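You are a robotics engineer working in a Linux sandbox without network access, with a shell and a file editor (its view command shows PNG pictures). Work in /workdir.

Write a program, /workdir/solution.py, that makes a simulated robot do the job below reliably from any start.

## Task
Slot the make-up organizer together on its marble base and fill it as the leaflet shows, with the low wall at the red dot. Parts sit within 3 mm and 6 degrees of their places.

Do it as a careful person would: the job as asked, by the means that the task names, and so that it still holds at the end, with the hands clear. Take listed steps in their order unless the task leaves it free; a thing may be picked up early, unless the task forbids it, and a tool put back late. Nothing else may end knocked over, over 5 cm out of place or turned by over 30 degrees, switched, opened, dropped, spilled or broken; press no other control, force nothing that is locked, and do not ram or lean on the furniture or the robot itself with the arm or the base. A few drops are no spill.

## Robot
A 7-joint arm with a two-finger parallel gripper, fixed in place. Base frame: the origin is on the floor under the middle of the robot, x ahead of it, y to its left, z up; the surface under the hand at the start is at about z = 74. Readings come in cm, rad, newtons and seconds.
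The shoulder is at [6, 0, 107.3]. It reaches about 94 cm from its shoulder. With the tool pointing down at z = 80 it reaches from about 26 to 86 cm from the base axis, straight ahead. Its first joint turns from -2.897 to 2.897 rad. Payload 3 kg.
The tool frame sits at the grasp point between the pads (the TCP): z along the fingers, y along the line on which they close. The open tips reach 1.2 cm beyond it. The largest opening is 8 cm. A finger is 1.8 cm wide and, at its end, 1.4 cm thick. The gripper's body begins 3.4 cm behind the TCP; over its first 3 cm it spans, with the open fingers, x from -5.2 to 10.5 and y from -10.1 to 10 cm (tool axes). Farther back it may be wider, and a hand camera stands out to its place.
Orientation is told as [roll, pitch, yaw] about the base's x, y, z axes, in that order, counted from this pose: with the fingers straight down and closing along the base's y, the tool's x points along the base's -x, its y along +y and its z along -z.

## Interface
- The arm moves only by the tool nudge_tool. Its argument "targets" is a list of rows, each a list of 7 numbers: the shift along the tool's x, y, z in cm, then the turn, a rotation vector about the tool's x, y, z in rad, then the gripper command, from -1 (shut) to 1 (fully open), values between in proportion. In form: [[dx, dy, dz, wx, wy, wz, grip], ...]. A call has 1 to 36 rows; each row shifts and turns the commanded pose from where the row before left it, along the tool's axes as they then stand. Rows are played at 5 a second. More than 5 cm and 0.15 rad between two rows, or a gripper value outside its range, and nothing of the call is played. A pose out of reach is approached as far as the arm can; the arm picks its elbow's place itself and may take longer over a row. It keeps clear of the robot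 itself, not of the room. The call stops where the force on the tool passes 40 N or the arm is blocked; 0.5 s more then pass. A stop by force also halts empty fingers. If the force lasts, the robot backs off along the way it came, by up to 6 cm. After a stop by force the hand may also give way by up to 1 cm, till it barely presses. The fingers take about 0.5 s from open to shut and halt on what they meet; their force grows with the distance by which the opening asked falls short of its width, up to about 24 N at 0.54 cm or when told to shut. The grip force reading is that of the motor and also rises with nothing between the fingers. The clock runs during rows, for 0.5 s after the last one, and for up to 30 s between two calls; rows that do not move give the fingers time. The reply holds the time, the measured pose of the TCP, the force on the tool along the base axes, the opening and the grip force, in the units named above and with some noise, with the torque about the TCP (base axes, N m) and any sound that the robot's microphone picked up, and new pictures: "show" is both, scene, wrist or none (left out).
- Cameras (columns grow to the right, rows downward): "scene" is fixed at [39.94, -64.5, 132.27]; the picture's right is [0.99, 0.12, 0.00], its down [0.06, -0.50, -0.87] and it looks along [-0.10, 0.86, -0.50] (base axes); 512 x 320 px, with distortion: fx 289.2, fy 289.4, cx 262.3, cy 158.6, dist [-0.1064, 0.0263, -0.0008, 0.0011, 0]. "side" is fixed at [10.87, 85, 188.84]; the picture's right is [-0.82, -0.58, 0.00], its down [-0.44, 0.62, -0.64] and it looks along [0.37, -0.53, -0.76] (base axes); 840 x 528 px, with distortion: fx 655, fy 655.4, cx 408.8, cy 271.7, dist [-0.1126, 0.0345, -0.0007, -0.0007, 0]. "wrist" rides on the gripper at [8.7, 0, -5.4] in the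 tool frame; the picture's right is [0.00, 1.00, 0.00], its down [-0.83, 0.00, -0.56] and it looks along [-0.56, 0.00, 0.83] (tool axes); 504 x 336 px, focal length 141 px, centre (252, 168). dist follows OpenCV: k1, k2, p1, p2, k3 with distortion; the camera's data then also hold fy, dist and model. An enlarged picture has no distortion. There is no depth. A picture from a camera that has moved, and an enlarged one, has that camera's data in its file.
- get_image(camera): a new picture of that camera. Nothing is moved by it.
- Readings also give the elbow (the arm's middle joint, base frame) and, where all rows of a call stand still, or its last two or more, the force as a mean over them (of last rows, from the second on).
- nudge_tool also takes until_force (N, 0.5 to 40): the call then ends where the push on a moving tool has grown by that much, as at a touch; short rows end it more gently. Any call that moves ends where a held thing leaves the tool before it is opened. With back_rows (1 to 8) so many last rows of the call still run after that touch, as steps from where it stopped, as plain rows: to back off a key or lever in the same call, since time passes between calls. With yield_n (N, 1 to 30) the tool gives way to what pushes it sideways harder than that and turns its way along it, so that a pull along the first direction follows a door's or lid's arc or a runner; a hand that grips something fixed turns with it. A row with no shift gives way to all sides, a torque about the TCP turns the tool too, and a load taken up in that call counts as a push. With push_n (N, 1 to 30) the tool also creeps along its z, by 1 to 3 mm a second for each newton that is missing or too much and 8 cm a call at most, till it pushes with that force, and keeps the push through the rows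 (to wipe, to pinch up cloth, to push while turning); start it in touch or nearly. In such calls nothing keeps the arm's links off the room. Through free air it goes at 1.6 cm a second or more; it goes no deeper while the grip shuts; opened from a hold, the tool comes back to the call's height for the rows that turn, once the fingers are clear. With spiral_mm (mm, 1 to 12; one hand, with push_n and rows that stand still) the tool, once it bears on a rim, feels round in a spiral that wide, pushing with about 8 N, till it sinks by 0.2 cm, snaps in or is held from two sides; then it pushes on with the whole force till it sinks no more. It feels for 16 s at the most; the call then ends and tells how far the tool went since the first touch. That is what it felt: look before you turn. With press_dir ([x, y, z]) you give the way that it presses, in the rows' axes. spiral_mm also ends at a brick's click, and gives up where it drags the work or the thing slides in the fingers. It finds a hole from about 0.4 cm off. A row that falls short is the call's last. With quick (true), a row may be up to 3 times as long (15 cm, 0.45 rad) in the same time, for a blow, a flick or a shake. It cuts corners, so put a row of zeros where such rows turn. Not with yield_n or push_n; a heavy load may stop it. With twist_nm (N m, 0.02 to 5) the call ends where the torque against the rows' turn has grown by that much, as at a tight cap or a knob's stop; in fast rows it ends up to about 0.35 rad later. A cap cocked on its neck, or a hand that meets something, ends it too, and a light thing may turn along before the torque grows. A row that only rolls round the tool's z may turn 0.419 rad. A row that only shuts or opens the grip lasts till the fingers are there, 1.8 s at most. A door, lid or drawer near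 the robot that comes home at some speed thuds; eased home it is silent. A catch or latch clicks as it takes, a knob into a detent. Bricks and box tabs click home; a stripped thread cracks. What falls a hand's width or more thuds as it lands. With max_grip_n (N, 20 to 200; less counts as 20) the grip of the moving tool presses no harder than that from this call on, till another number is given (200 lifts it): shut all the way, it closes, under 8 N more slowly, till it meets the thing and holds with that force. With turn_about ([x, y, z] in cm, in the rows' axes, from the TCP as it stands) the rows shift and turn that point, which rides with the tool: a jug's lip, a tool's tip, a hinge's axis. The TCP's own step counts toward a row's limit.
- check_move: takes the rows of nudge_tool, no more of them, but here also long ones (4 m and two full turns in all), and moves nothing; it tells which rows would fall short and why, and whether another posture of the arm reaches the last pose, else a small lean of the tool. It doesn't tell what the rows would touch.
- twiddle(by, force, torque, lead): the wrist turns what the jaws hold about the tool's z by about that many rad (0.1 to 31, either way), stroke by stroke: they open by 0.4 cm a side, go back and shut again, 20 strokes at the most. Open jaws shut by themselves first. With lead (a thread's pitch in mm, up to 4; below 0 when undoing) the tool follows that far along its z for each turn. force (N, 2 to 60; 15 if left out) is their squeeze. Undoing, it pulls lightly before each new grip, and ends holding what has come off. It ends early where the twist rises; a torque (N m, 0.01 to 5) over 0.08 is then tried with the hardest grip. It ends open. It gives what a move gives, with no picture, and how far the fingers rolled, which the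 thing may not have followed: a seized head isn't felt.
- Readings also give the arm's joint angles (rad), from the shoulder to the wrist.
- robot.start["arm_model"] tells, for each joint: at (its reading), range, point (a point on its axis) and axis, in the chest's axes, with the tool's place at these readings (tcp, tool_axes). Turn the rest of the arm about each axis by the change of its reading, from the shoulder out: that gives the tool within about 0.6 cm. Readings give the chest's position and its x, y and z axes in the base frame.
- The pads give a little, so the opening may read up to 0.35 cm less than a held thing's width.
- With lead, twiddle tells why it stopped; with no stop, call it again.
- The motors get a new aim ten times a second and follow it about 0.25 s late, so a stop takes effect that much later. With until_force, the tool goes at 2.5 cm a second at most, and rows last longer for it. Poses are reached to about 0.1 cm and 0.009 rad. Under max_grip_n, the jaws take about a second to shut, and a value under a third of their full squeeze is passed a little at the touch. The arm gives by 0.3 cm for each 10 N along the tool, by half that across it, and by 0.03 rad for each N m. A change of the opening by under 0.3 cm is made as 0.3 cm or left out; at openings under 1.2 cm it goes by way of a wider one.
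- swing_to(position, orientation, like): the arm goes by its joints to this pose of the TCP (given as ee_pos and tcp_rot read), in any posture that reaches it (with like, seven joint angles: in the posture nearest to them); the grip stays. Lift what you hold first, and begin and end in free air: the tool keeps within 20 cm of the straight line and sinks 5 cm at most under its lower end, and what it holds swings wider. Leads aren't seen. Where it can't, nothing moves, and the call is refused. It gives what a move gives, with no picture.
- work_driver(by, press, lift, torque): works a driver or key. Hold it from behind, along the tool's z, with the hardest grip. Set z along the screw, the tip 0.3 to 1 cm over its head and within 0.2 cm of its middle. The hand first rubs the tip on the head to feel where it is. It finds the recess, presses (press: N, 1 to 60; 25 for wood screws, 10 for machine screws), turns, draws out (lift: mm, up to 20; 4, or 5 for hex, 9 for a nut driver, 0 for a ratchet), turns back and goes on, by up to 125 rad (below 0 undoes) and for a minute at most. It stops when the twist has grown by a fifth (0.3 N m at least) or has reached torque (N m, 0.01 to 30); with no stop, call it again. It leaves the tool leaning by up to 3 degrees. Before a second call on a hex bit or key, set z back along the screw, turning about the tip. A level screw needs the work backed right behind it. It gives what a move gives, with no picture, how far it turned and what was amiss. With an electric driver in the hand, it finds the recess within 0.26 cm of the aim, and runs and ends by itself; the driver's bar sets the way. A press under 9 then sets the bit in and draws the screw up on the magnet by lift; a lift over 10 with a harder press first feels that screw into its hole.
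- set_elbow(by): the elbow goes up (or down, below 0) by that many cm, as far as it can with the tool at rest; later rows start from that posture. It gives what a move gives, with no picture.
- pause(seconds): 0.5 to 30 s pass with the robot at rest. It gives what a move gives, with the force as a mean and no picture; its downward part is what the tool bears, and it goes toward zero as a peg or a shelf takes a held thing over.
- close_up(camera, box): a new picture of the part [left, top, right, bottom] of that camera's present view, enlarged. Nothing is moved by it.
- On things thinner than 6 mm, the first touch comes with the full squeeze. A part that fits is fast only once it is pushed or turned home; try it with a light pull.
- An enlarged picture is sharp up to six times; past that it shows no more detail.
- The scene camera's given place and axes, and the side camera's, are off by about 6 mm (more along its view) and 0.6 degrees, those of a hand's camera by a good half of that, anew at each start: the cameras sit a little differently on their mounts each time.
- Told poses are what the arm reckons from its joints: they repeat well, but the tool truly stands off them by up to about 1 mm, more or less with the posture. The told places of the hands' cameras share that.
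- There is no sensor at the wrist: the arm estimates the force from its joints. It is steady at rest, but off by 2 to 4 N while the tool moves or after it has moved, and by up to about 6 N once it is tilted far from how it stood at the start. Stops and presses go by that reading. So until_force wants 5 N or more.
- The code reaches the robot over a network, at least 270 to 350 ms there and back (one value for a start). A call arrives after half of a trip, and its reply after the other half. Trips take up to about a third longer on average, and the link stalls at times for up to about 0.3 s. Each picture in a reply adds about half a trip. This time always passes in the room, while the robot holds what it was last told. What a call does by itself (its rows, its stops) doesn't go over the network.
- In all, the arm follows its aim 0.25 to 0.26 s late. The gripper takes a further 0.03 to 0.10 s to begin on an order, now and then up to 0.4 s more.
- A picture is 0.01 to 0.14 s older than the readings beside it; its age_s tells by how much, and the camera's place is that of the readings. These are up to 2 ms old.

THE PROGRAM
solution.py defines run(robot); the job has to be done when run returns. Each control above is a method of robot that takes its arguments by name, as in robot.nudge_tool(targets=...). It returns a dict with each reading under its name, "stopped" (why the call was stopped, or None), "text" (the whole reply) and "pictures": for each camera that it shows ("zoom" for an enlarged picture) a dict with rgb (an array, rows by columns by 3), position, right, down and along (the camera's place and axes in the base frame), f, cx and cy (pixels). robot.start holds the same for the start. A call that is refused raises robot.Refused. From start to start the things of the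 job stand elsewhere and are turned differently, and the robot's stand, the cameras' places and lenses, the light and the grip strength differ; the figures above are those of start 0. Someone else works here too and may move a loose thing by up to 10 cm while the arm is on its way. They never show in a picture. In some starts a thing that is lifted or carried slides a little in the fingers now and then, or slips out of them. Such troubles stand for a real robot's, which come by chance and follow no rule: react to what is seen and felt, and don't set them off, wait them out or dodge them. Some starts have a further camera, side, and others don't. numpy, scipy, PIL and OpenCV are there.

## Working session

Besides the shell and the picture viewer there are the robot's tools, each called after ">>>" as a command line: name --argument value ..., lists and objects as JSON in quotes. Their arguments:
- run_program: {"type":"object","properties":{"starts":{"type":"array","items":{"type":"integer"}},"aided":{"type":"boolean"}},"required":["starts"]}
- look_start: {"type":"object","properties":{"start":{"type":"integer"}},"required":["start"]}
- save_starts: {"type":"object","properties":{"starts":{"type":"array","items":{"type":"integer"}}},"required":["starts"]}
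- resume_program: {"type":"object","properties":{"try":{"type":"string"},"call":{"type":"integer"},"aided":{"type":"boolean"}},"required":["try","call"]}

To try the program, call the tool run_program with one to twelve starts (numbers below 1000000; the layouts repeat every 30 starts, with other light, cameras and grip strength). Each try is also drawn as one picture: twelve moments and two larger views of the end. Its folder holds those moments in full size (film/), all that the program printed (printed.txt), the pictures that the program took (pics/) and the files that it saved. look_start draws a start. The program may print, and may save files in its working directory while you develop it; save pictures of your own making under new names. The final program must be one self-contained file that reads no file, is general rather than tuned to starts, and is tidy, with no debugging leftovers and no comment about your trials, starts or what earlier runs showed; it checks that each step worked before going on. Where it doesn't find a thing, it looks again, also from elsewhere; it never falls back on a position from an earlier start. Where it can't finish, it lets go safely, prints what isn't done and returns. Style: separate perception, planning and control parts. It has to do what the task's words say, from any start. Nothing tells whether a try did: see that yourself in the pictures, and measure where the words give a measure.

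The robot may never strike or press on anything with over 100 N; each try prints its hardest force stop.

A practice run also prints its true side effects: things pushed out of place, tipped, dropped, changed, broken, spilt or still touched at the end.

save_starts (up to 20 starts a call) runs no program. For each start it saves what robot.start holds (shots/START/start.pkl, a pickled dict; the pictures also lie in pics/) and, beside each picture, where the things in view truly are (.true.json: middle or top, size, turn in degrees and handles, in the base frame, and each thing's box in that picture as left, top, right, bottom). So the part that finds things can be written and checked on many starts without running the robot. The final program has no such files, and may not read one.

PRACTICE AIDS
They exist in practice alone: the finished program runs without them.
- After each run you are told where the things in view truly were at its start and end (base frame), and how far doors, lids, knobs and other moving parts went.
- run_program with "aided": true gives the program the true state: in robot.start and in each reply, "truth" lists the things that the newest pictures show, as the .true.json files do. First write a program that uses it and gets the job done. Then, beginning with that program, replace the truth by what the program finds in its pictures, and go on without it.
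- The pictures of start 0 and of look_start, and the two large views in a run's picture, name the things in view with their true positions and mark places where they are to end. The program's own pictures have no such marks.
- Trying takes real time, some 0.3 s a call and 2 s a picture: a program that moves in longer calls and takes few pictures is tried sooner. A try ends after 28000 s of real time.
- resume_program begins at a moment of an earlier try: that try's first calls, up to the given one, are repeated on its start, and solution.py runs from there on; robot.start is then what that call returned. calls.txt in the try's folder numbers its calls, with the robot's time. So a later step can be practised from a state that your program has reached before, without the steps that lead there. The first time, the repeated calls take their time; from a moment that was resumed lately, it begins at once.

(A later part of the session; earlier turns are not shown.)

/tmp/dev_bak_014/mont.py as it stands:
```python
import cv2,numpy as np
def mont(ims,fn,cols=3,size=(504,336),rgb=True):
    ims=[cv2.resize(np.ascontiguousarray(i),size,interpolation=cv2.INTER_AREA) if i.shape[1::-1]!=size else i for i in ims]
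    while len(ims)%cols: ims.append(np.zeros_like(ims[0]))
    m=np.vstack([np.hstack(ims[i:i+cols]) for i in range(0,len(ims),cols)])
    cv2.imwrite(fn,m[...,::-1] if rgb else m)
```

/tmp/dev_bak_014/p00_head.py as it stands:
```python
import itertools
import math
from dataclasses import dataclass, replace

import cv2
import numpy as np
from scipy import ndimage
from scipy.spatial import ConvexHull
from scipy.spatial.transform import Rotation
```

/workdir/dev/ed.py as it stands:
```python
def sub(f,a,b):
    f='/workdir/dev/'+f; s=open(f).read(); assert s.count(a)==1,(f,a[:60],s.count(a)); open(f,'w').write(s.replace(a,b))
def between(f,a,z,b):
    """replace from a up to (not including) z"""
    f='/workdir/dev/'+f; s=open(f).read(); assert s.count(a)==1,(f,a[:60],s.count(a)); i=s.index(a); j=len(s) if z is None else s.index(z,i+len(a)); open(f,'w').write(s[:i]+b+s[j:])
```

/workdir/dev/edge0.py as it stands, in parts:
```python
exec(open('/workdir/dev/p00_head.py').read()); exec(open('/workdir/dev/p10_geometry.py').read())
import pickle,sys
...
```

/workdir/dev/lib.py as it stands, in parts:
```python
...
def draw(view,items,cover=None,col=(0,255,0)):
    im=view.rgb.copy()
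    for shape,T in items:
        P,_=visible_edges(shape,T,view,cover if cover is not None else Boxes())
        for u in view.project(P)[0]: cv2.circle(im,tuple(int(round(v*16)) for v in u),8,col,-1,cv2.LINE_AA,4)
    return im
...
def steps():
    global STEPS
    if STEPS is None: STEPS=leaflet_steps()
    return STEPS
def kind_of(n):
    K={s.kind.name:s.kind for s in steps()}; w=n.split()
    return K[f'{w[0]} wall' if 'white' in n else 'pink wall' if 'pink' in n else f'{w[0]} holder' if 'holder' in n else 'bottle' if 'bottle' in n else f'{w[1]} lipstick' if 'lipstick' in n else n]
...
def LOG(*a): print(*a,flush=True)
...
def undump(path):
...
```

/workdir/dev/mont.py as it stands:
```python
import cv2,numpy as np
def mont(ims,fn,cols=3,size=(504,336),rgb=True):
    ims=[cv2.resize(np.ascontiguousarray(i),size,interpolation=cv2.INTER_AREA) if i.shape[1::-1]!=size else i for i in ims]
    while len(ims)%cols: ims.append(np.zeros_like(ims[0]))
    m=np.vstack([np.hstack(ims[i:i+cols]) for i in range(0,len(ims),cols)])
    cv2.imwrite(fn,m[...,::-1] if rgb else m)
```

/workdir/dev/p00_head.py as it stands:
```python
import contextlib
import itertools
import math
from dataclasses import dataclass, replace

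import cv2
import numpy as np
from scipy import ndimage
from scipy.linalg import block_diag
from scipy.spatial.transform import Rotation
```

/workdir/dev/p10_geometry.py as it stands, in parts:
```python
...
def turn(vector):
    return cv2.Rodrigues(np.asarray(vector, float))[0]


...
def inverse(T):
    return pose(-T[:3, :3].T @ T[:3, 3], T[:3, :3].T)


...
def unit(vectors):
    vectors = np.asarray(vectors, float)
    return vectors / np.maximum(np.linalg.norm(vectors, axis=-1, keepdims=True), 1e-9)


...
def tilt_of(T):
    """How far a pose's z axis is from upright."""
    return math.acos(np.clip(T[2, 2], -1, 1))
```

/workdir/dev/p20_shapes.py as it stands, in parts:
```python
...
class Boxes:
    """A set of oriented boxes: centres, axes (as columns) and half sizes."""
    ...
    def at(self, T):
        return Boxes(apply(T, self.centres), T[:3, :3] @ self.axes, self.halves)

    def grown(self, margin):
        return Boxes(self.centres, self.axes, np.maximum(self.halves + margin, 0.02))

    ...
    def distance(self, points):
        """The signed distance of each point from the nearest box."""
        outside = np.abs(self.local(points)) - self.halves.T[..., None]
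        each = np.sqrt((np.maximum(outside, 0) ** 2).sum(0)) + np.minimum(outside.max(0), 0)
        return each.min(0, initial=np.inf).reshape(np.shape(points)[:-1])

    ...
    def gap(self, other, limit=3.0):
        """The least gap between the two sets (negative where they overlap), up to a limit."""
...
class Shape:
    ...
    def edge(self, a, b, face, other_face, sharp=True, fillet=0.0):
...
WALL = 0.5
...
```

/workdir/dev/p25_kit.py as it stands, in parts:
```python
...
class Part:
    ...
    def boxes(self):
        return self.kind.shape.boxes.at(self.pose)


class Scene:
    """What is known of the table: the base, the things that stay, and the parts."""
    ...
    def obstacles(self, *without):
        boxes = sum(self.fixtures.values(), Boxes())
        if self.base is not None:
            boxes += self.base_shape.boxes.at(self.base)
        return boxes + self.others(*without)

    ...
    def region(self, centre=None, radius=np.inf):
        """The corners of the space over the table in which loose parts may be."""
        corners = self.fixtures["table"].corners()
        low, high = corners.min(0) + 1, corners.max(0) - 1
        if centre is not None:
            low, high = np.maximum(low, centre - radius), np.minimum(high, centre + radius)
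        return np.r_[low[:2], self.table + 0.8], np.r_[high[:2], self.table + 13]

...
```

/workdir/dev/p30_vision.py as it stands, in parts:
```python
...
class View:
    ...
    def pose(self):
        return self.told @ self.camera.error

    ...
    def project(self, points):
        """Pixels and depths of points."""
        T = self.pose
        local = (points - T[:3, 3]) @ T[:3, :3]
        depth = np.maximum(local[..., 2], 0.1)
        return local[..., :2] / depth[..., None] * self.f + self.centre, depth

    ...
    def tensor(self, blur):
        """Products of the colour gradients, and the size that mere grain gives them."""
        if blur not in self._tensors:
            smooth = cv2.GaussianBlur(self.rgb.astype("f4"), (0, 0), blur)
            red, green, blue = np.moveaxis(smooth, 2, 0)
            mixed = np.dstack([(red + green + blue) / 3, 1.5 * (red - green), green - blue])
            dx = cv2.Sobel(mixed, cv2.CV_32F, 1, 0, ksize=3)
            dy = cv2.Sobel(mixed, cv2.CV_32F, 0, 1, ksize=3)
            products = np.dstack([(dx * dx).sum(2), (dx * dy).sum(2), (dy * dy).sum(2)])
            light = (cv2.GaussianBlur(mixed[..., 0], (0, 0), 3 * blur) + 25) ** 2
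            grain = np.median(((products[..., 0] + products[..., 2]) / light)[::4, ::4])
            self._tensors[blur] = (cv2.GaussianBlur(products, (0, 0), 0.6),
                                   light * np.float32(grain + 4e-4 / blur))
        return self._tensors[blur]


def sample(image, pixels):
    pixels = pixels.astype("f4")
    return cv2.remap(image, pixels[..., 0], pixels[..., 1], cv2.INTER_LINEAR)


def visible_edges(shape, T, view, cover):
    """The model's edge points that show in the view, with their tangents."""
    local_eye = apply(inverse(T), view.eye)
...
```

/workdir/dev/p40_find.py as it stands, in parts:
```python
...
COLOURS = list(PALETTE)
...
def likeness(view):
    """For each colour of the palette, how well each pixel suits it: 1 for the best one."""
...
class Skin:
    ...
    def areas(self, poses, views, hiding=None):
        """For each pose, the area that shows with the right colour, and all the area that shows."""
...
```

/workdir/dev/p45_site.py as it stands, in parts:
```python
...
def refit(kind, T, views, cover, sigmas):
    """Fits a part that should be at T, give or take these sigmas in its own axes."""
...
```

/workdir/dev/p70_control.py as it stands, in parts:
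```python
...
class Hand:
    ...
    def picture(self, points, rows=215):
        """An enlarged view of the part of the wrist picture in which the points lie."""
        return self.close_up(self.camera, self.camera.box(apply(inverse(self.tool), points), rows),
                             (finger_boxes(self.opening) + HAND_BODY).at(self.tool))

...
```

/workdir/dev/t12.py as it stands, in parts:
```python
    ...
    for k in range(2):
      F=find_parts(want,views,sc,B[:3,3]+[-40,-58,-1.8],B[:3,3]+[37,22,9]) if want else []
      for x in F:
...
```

```bash
cd /workdir/dev; cat > p42_walls.py <<'E'
# ======================================================================================
# Perception: finding a wall that has fallen, by its long straight edges
# ======================================================================================

def edge_support(points, tangents, views):
    """How well the views bear out edges that run so through these points: from -1 to 1."""
    total = 0
    for view in views:
        pixels = view.project(points)[0]
        x, y = np.moveaxis(unit(view.project(points + 0.01 * tangents)[0] - pixels), -1, 0)
        cos, sin = np.moveaxis(sample(view.edge_field, pixels), -1, 0)
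        total = total + cos * (y * y - x * x) - 2 * sin * x * y
    return total / len(views)


def segment_rays(view):
    """The rays to both ends of each long straight edge in a picture."""
    found = cv2.createLineSegmentDetector().detect(cv2.cvtColor(view.rgb, cv2.COLOR_RGB2GRAY))[0]
    ends = np.zeros((0, 2, 2)) if found is None else found.reshape(-1, 2, 2)
    ends = ends[np.argsort(-np.linalg.norm(ends[:, 0] - ends[:, 1], axis=1))[:90]]
    return np.dstack([(ends - view.centre) / view.f, np.ones(ends.shape[:2])]) @ view.pose[:3, :3].T


def straight_edges(views, cover, low, high, count=8):
    """Straight edges in a region that belong to nothing known, as poses with x along them."""
    rays, ends = [segment_rays(view) for view in views], []
    for a, b in itertools.permutations(range(len(views)), 2):
        planes = np.cross(rays[b][:, 0], rays[b][:, 1])
        depths = (planes @ (views[b].eye - views[a].eye)) / (rays[a] @ planes.T + 1e-12)
        ends.append(views[a].eye + (depths.transpose(0, 2, 1)[..., None] * rays[a][:, None]).reshape(-1, 2, 3))
    ends = np.concatenate(ends)
    middles, spans = ends.mean(1), ends[:, 1] - ends[:, 0]
    lengths = np.linalg.norm(spans, axis=1)
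    likely = (((middles > low - Z) & (middles < high)).all(1) & (lengths > 3) & (lengths < 20)
              & (np.abs(spans[:, 2]) < 0.6 * lengths))
    middles, ways = middles[likely][:30000], unit(spans[likely][:30000])
    points = middles[:, None] + np.linspace(-6, 6, 13)[:, None] * ways[:, None]
    support = edge_support(points, ways[:, None], views)
    best = np.argsort(-support.mean(1))[:4000]
    scores = np.zeros(len(points))
    scores[best] = (support[best] * (cover.distance(points[best]) > 0.25)).mean(1)
    edges = []
    while len(edges) < count and scores.max() > 0.08:
        middle, way = middles[scores.argmax()], ways[scores.argmax()]
        across = unit(np.cross(Z, way))
        edges.append(pose(middle, np.c_[way, across, np.cross(way, across)]))
        scores[np.linalg.norm(np.cross(points - middle, way), axis=2).max(1) < 1.0] = 0
    return edges


def wall_along(kind, edge, views, cover):
    """The likeliest poses of a wall that has its top or its bottom along an edge."""
    points, tangents = kind.shape.edges[:, 0], kind.shape.edges[:, 1]
    outline = np.flatnonzero((points[:, 1] > 0) & (np.abs(tangents[:, 1]) < 0.5))[::4]
    lengthwise = np.flatnonzero(np.abs(tangents[:, 0]) > 0.9)
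    half, poses = kind.shape.size[0] / 2, []
    for rim, yaw in itertools.product((np.argmin, np.argmax), (0, math.pi)[:2 // len(kind.symmetries)]):
        point, way = kind.shape.edges[lengthwise[rim(points[lengthwise, 2])], :2]
        own = inverse(pose((point - way * point[0] / way[0]) * [1, 0, 1], np.c_[way, Y, np.cross(way, Y)]))
        rolled = [pose(rotation=turn(X * roll) @ turn(Z * yaw)) @ own for roll in np.arange(0, math.tau, 0.1)]
        slid = [edge @ pose(X * slide) for slide in np.arange(2 - half, half - 2, 0.35)]
        poses.append((np.array(slid)[:, None] @ rolled).reshape(-1, 4, 4))
    poses = np.concatenate(poses)
    poses = poses[cover.distance(poses[:, :3, 3]) > 0]
    turned = poses[:, :3, :3].transpose(0, 2, 1)
    scores = edge_support(points[outline] * [1, 0, 1] @ turned + poses[:, None, :3, 3],
                          tangents[outline] @ turned, views).mean(1)
    order = (i for i in np.argsort(-scores)[:200] if kind.shape.boxes.at(poses[i]).gap(cover) > -1.3)
    return [(scores[i], kind, poses[i]) for i in itertools.islice(order, 2)]


def find_fallen_wall(kinds, views, cover, low, high):
    """The best sighting in a region of a wall of one of these kinds, if there is one."""
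    guesses = [guess for edge in straight_edges(views, cover, low, high)
               for kind in dict.fromkeys(kinds) for guess in wall_along(kind, edge, views, cover)]
    sightings = [refit(kind, T @ pose(side * WALL / 2 * Y), views, cover, [0.3, 0.2, 0.3, 0.06, 0.03, 0.03])
                 for _, kind, T in sorted(guesses, key=lambda guess: -guess[0])[:5] for side in (1, -1)]
    best = max(sightings, key=lambda sighting: sighting.evidence, default=None)
    if best: LOG('  fallen', best.kind.name, best.pose[:3, 3], 'tilt %.0f c%.2f e%.2f gap %.2f' % (math.degrees(tilt_of(best.pose)), best.colour, best.edges, best.kind.shape.boxes.at(best.pose).gap(cover)))  #DEV
    return best if best and best.convincing and best.edges > 0.42 else None
E
python3 - <<'E'
from ed import *
sub('p30_vision.py','''        return self._tensors[blur]
''','''        return self._tensors[blur]

    @functools.cached_property
    def edge_field(self):
        """For each pixel, twice the direction of the edges near it, as long as they are sure."""
        products, grain = self.tensor(0.7)
        xx, xy, yy = np.moveaxis(products, 2, 0)
        sure = np.clip((np.sqrt((xx + yy) / grain) - 1.5) / 4, 0, 1) / (xx + yy + 1e-6)
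        return cv2.GaussianBlur(np.dstack([sure * (xx - yy), sure * 2 * xy]), (0, 0), 1.3)
''')
sub('p00_head.py','import itertools','import functools\nimport itertools')
E
cat >> lib.py <<'E'
def drop_scene(n,run='017'):
    D=undump(glob.glob(f'/workdir/runs/{run}_start{n}/d*_drop.pkl')[0]); sc=Scene(D['table']); sc.base=D['base']; sc.fixtures={k:Boxes(**v) for k,v in D['fixtures'].items()}; sc.slots=D['slots']
    K={s.kind.name:s.kind for s in steps()}
    for name,T,k in D['parts']:
        p=Part(K[name],T); p.step=None if k is None else steps()[k]; sc.parts.append(p)
    return sc,K[D['kind']],D
E
cat > t34.py <<'E'
from lib import *
ims=[]; out={}
for n in (0,1,2,3,4,5,6,8,10,14,17,19):
    sc,kind,D=drop_scene(n); views=D['views'][int(sys.argv[1]):int(sys.argv[2])]; t0=time.time()
    s=find_fallen_wall([kind],views,sc.obstacles(),*sc.region(D['place'],17))
    tr=min((t for t in D['truth'] if 'wall' in t['name'] and kind_of(t['name']) is kind),key=lambda t:np.linalg.norm(np.array(t['centre'])-(s.pose[:3,3] if s else D['place'])))
    print(n,'%.1fs'%(time.time()-t0),tr['centre'],tr['tilt'],s and (s.pose[:3,3]-tr['centre']))
    ims.append(draw(views[2],[(kind.shape,s.pose)] if s else [])); out[n]=s and s.pose
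pickle.dump(out,open('fallen.pkl','wb'))
mont(ims,'../pics/a.png',cols=4,size=(420,280))
E
export OMP_NUM_THREADS=1 OPENBLAS_NUM_THREADS=1; python3 t34.py 0 3
```

```text
  fallen tall wall [70.6  23.62 79.81] tilt 0 c0.96 e0.74 gap -0.02
0 3.4s [70.7, 23.5, 79.9] 0 [-0.1   0.12 -0.09]
  fallen pink wall [77.95 27.05 75.2 ] tilt 49 c0.03 e0.86 gap -2.07
1 3.5s [64.7, 27.1, 78.2] 0 None
  fallen pink wall [73.4  35.48 83.06] tilt 95 c0.06 e0.53 gap 2.92
2 3.5s [58.7, 37.9, 79.1] 0 None
  fallen pink wall [72.49 45.72 79.86] tilt 29 c0.06 e0.54 gap -0.38
3 3.9s [59.9, 39.5, 79.1] 0 None
  fallen tall wall [77.43 15.05 75.7 ] tilt 89 c0.96 e0.83 gap 0.05
4 3.8s [77.5, 15.1, 75.8] 90 [-0.07 -0.05 -0.1 ]
  fallen tall wall [75.42 43.73 78.33] tilt 63 c0.92 e0.49 gap -1.00
5 3.6s [75.4, 43.9, 78.2] 54 [ 0.02 -0.17  0.13]
  fallen low wall [73.39 31.03 79.6 ] tilt 172 c0.14 e0.56 gap 1.35
6 3.2s [72.3, 25.2, 78.2] 2 None
  fallen pink wall [68.44 29.99 79.59] tilt 15 c0.05 e0.60 gap -1.01
8 2.8s [61.8, 20.5, 76.6] 87 None
  fallen pink wall [76.51 29.4  79.69] tilt 21 c0.05 e0.48 gap 0.82
10 3.0s [61.8, 14.4, 80.8] 29 None
  fallen tall wall [82.45 15.69 75.74] tilt 89 c0.96 e0.83 gap 0.05
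14 3.3s [82.6, 15.7, 75.8] 90 [-0.15 -0.01 -0.06]
  fallen pink wall [72.22 44.49 77.19] tilt 154 c0.05 e0.64 gap 0.16
17 3.3s [56.9, 36.8, 79.4] 3 None
  fallen medium wall [78.33 37.11 76.16] tilt 138 c0.10 e0.56 gap -0.92
19 2.9s [74.3, 23.2, 76.5] 102 None
```

```bash
cd /workdir/dev; python3 - <<'E'
from ed import *
between('p30_vision.py','''
    @functools.cached_property''','''

def sample(''','')
sub('p00_head.py','import functools\n','')
between('p42_walls.py','def edge_support(','    ends = np.concatenate(ends)','''class Clues:
    """The edges in a view that border on some colour and belong to nothing that is known."""

    def __init__(self, view, colour, scene):
        self.view = view
        products, grain = view.tensor(0.7)
        xx, xy, yy = np.moveaxis(products, 2, 0)
        coloured = cv2.blur(likeness(view)[COLOURS.index(colour)], (3, 3))
        wanted = cv2.dilate(coloured, np.ones((7, 7))) / np.float32(255)
        cover = scene.obstacles().grown(-0.15)
        for shape, T in [(scene.base_shape, scene.base)] + [(p.kind.shape, p.pose) for p in scene.parts]:
            points, tangents = visible_edges(shape, T, view, cover)
            ends = view.project(points[:, None] + tangents[:, None] * [[-0.25], [0.25]])[0]
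            cv2.polylines(wanted, np.round(ends).astype("i4"), False, 0, 3)
        sure = wanted * np.clip((np.sqrt((xx + yy) / grain) - 1.5) / 4, 0, 1) / (xx + yy + 1e-6)
        self.field = cv2.GaussianBlur(np.dstack([sure * (xx - yy), sure * 2 * xy]), (0, 0), 1.3)

    def along(self, pixels, ways):
        """How well the picture bears out edges that run so through pixels: from -1 to 1."""
        x, y = np.moveaxis(unit(ways), -1, 0)
        cos, sin = np.moveaxis(sample(self.field, pixels), -1, 0)
        return cos * (y * y - x * x) - 2 * sin * x * y

    def support(self, points, tangents):
        pixels = self.view.project(points)[0]
        return self.along(pixels, self.view.project(points + 0.01 * tangents)[0] - pixels)

    def rays(self):
        """The rays to both ends of each straight edge."""
        view = self.view
        found = cv2.createLineSegmentDetector().detect(view.rgb[..., 1].copy())[0]
        ends = np.zeros((1, 2, 2)) if found is None else found.reshape(-1, 2, 2)
        spans = ends[:, 1:] - ends[:, :1]
        merits = (self.along(ends[:, :1] + np.linspace(0, 1, 9)[:, None] * spans, spans).mean(1)
                  * np.linalg.norm(spans[:, 0], axis=1))
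        flat = (ends[np.argsort(-merits)[:40]] - view.centre) / view.f
        return np.dstack([flat, np.ones(flat.shape[:2])]) @ view.pose[:3, :3].T


def straight_edges(clues, cover, low, high, count=10):
    """Straight edges in a region, as poses with x along them."""
    ends = []
    for (eye, rays), (other_eye, others) in itertools.permutations(
            [(clue.view.eye, clue.rays()) for clue in clues], 2):
        planes = np.cross(others[:, 0], others[:, 1])
        depths = (planes @ (other_eye - eye)) / (rays @ planes.T + 1e-12)
        ends.append(eye + (depths.transpose(0, 2, 1)[..., None] * rays[:, None]).reshape(-1, 2, 3))
''')
between('p42_walls.py','    middles, ways = middles[likely]','    edges = []','''    middles, ways = middles[likely], unit(spans[likely])
    if not len(ways):
        return []
    points = middles[:, None] + np.linspace(-6, 6, 13)[:, None] * ways[:, None]
    support = np.mean([clue.support(points, ways[:, None]) for clue in clues], 0)
    scores = (support * (cover.distance(points) > 0.2)).mean(1)
''')
sub('p42_walls.py','scores.max() > 0.08','scores.max() > 0.05')
sub('p42_walls.py','def wall_along(kind, edge, views, cover)','def wall_along(kind, edge, clues, cover)')
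between('p42_walls.py','    scores = edge_support(',None,'''    lines = points[outline] * [1, 0, 1] @ turned + poses[:, None, :3, 3], tangents[outline] @ turned
    scores = np.mean([clue.support(*lines).mean(1) for clue in clues], 0)
    best = np.argsort(-scores)[:200]
    right, shown = kind.skin.areas(poses[best], [clue.view for clue in clues])
    guesses = sorted(zip(scores[best] * right / (shown + 1), poses[best]), key=lambda guess: -guess[0])
    return itertools.islice(((score, kind, T) for score, T in guesses
                             if -1.3 < kind.shape.boxes.at(T).gap(cover) < 0.8), 2)


def find_fallen_wall(kinds, views, scene, low, high):
    """The best sighting in a region of a wall of one of these kinds, if there is one."""
    cover, guesses = scene.obstacles(), []
    for kind in dict.fromkeys(kinds):
        clues = [Clues(view, kind.shape.colours[0], scene) for view in views]
        for edge in straight_edges(clues, cover, low, high):
            guesses += wall_along(kind, edge, clues, cover)
    sightings = [refit(kind, T @ pose(side * WALL / 2 * Y), views, cover, [0.3, 0.2, 0.3, 0.06, 0.03, 0.03])
                 for _, kind, T in sorted(guesses, key=lambda guess: -guess[0])[:5] for side in (1, -1)]
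    best = max(sightings, key=lambda sighting: sighting.evidence, default=None)
    if best: LOG('  fallen', best.kind.name, best.pose[:3, 3], 'tilt %.0f c%.2f e%.2f gap %.2f' % (math.degrees(tilt_of(best.pose)), best.colour, best.edges, best.kind.shape.boxes.at(best.pose).gap(cover)))  #DEV
    return best if best and best.convincing and best.edges > 0.42 else None
''')
sub('t34.py','views,sc.obstacles(),','views,sc,')
E
export OMP_NUM_THREADS=1 OPENBLAS_NUM_THREADS=1; python3 t34.py 3 6 > o1.txt & python3 t34.py 0 3; wait; cat o1.txt
```

```text
  fallen tall wall [70.6  23.62 79.82] tilt 0 c0.96 e0.74 gap -0.02
0 4.9s [70.7, 23.5, 79.9] 0 [-0.1   0.12 -0.08]
  fallen pink wall [64.57 27.28 78.26] tilt 1 c0.99 e0.63 gap -0.66
1 5.4s [64.7, 27.1, 78.2] 0 [-0.13  0.18  0.06]
  fallen pink wall [58.6  37.84 79.02] tilt 0 c0.99 e0.62 gap 0.26
2 4.1s [58.7, 37.9, 79.1] 0 [-0.1  -0.06 -0.08]
  fallen pink wall [59.95 39.56 79.09] tilt 0 c0.99 e0.66 gap 0.18
3 4.4s [59.9, 39.5, 79.1] 0 [ 0.05  0.06 -0.01]
  fallen tall wall [77.43 15.05 75.69] tilt 89 c0.96 e0.83 gap 0.04
4 4.1s [77.5, 15.1, 75.8] 90 [-0.07 -0.05 -0.11]
  fallen tall wall [75.86 47.49 80.54] tilt 126 c0.82 e0.40 gap -1.04
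5 4.2s [75.4, 43.9, 78.2] 54 None
  fallen low wall [72.55 23.38 78.21] tilt 174 c0.86 e0.47 gap 0.10
6 3.4s [72.3, 25.2, 78.2] 2 [ 0.25 -1.82  0.01]
  fallen pink wall [61.81 20.63 76.54] tilt 88 c0.99 e0.79 gap -0.05
8 3.9s [61.8, 20.5, 76.6] 87 [ 0.01  0.13 -0.06]
  fallen pink wall [61.78 14.39 80.82] tilt 29 c1.00 e0.73 gap -0.83
10 4.1s [61.8, 14.4, 80.8] 29 [-0.02 -0.01  0.02]
  fallen tall wall [82.45 15.69 75.74] tilt 89 c0.96 e0.83 gap 0.05
14 3.9s [82.6, 15.7, 75.8] 90 [-0.15 -0.01 -0.06]
  fallen pink wall [56.69 36.8  79.29] tilt 3 c0.96 e0.76 gap -0.06
17 4.2s [56.9, 36.8, 79.4] 3 [-0.21 -0.   -0.11]
  fallen medium wall [74.23 23.17 76.49] tilt 101 c0.96 e0.80 gap 0.00
19 4.1s [74.3, 23.2, 76.5] 102 [-0.07 -0.03 -0.01]
  fallen tall wall [70.6  23.62 79.75] tilt 1 c0.99 e0.65 gap -0.11
0 4.7s [70.7, 23.5, 79.9] 0 [-0.1   0.12 -0.15]
  fallen pink wall [64.59 27.25 78.87] tilt 1 c0.89 e0.64 gap -0.09
1 4.6s [64.7, 27.1, 78.2] 0 [-0.11  0.15  0.67]
  fallen pink wall [58.55 37.87 79.16] tilt 0 c0.99 e0.63 gap 0.39
2 4.5s [58.7, 37.9, 79.1] 0 [-0.15 -0.03  0.06]
  fallen pink wall [59.95 39.54 79.15] tilt 1 c0.99 e0.68 gap 0.20
3 4.0s [59.9, 39.5, 79.1] 0 [0.05 0.04 0.05]
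  fallen tall wall [77.37 15.05 75.77] tilt 89 c0.97 e0.82 gap 0.07
4 4.7s [77.5, 15.1, 75.8] 90 [-0.13 -0.05 -0.03]
  fallen tall wall [75.58 43.65 78.1 ] tilt 54 c0.99 e0.67 gap -0.61
5 4.7s [75.4, 43.9, 78.2] 54 [ 0.18 -0.25 -0.1 ]
  fallen low wall [85.32 34.39 74.13] tilt 38 c0.36 e0.52 gap -1.68
6 3.6s [72.3, 25.2, 78.2] 2 None
  fallen pink wall [61.79 20.68 76.53] tilt 88 c1.00 e0.77 gap -0.08
8 3.9s [61.8, 20.5, 76.6] 87 [-0.01  0.18 -0.07]
  fallen pink wall [61.81 14.41 80.8 ] tilt 28 c0.98 e0.68 gap -0.85
10 4.1s [61.8, 14.4, 80.8] 29 [0.01 0.01 0.  ]
  fallen tall wall [82.49 15.68 75.71] tilt 88 c0.98 e0.84 gap -0.00
14 3.9s [82.6, 15.7, 75.8] 90 [-0.11 -0.02 -0.09]
  fallen pink wall [56.66 36.84 79.28] tilt 2 c0.98 e0.69 gap -0.11
17 4.5s [56.9, 36.8, 79.4] 3 [-0.24  0.04 -0.12]
  fallen medium wall [74.25 23.2  76.46] tilt 101 c0.97 e0.77 gap -0.04
19 4.1s [74.3, 23.2, 76.5] 102 [-0.05  0.   -0.04]
```

```bash
cd /workdir/dev; export OMP_NUM_THREADS=1 OPENBLAS_NUM_THREADS=1; python3 t34.py 0 6 | grep -v "^  fallen"; cat > t35.py <<'E'
from lib import *
n=int(sys.argv[1]); sc,kind,D=drop_scene(n); views=D['views'][:6]; cover=sc.obstacles()
clues=[Clues(v,kind.shape.colours[0],sc) for v in views]
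E=straight_edges(clues,cover,*sc.region(D['place'],17))
for e in E: print(e[:3,3],e[:3,0],[('%.2f'%s,T[:3,3],'%.0f'%math.degrees(tilt_of(T))) for s,k,T in wall_along(kind,e,clues,cover)])
ims=[v.rgb for v in views]+[np.repeat(np.clip(np.linalg.norm(c.field,axis=2)*300,0,255).astype('u1')[...,None],3,2) for c in clues]
mont(ims,'../pics/a.png',cols=3,size=(504,336))
E
python3 t35.py 6
```

```text
0 7.5s [70.7, 23.5, 79.9] 0 [-0.1   0.12 -0.1 ]
1 6.4s [64.7, 27.1, 78.2] 0 [-0.11  0.16  0.01]
2 7.0s [58.7, 37.9, 79.1] 0 [-0.13 -0.05 -0.  ]
3 6.4s [59.9, 39.5, 79.1] 0 [0.05 0.05 0.02]
4 6.1s [77.5, 15.1, 75.8] 90 [-0.09 -0.05 -0.09]
5 7.0s [75.4, 43.9, 78.2] 54 [ 0.12 -0.21 -0.14]
6 5.9s [72.3, 25.2, 78.2] 2 None
8 7.1s [61.8, 20.5, 76.6] 87 [ 0.    0.15 -0.07]
10 8.1s [61.8, 14.4, 80.8] 29 [-0.02 -0.01  0.03]
14 6.6s [82.6, 15.7, 75.8] 90 [-0.14 -0.01 -0.07]
17 7.4s [56.9, 36.8, 79.4] 3 [-0.23  0.01 -0.11]
19 5.3s [74.3, 23.2, 76.5] 102 [-0.06 -0.01 -0.03]
[72.59 25.33 79.97] [-0.02  1.   -0.05] [('0.31', array([72.9 , 23.48, 78.18]), '171'), ('0.30', array([72.89, 23.83, 78.16]), '171')]
[84.81 35.78 75.25] [-0.01 -1.    0.03] [('0.32', array([84.04, 32.68, 77.09]), '23'), ('0.32', array([84.04, 31.64, 77.12]), '23')]
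[71.72 25.33 81.16] [-0.02  1.   -0.05] [('0.27', array([72.41, 22.81, 79.5 ]), '160'), ('0.26', array([72.41, 23.16, 79.48]), '160')]
[72.51 25.18 80.54] [-0.03  1.    0.02] [('0.27', array([72.83, 23.47, 78.62]), '172'), ('0.27', array([72.84, 23.12, 78.62]), '172')]
[72.8  25.35 78.9 ] [ 0.03 -1.    0.05] [('0.25', array([72.92, 24.91, 77.02]), '4'), ('0.25', array([72.91, 25.26, 77.  ]), '4')]
[84.09 36.72 76.17] [ 0.03 -1.   -0.02] [('0.32', array([83.53, 29.68, 77.8 ]), '23'), ('0.32', array([83.51, 30.73, 77.82]), '23')]
[72.06 25.35 80.69] [ 0.06  0.98 -0.17] [('0.26', array([72.2 , 23.3 , 79.13]), '167'), ('0.25', array([72.33, 25.37, 78.77]), '167')]
[72.56 24.98 80.19] [ 0.    0.96 -0.29] [('0.24', array([72.82, 21.75, 79.22]), '161'), ('0.23', array([72.82, 21.08, 79.42]), '161')]
[83.19 34.77 77.  ] [-0.   -1.    0.02] [('0.24', array([84.37, 39.62, 75.38]), '142'), ('0.24', array([84.37, 38.92, 75.39]), '38')]
[72.04 24.05 76.31] [ 0.02 -1.    0.03] [('0.28', array([72.01, 25.16, 78.18]), '2'), ('0.27', array([72.17, 25.16, 78.17]), '5')]
```

View /workdir/pics/a.png

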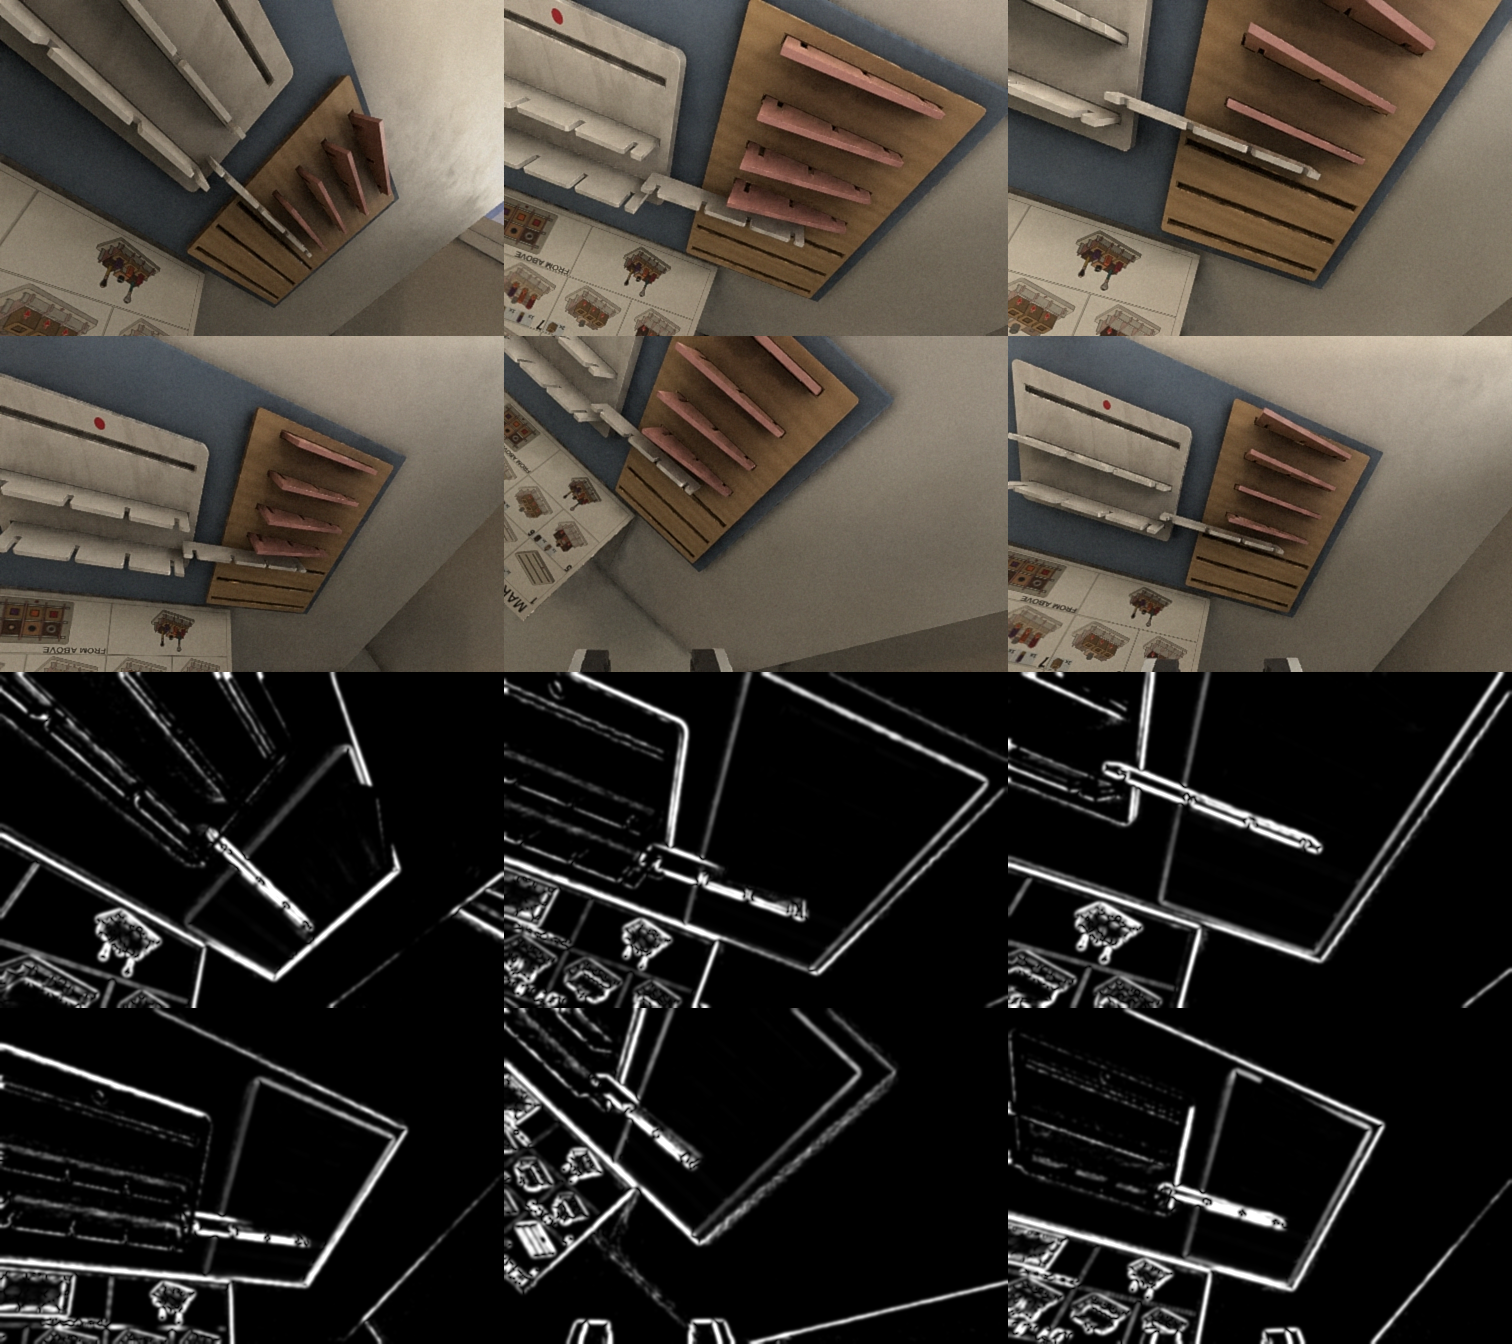

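```bash
cd /workdir; ls; ls dev; wc -l dev/p*.py
```

```text
dev
pics
runs
shots
solution.py
start0
basic.py
build.py
cal.pkl
cal0.py
cal3.py
col0.py
col1.py
collect.py
colours.pkl
devtools.py
ed.py
edge0.py
fallen.pkl
grip0.py
lib.py
lint.py
mont.py
mount0.pkl
mount3.pkl
mv.py
o1.txt
o2.txt
p00_head.py
p10_geometry.py
p20_shapes.py
p25_kit.py
p30_vision.py
p35_scene.py
p40_find.py
p42_walls.py
p45_site.py
p50_arm.py
p60_plan.py
p70_control.py
p75_survey.py
p80_work.py
rect.py
st.py
t1.py
t10.py
t11.py
t12.py
t13.py
t14.py
t15.py
t16.py
t17.py
t18.py
t19.py
t2.py
t20.py
t21.py
t22.py
t23.py
t24.py
t25.py
t26.py
t27.py
t28.py
t29.py
t3.py
t30.py
t31.py
t32.py
t33.py
t34.py
t35.py
t4.py
t5.py
t6.py
t7.py
t8.py
t9.py
t_arm.py
tri.py
x_drop.py
x_step.py
x_walls.py
    10 dev/p00_head.py
    71 dev/p10_geometry.py
   367 dev/p20_shapes.py
   206 dev/p25_kit.py
   187 dev/p30_vision.py
    58 dev/p35_scene.py
   249 dev/p40_find.py
   107 dev/p42_walls.py
   128 dev/p45_site.py
   100 dev/p50_arm.py
   375 dev/p60_plan.py
   114 dev/p70_control.py
   186 dev/p75_survey.py
   315 dev/p80_work.py
  2473 total
```

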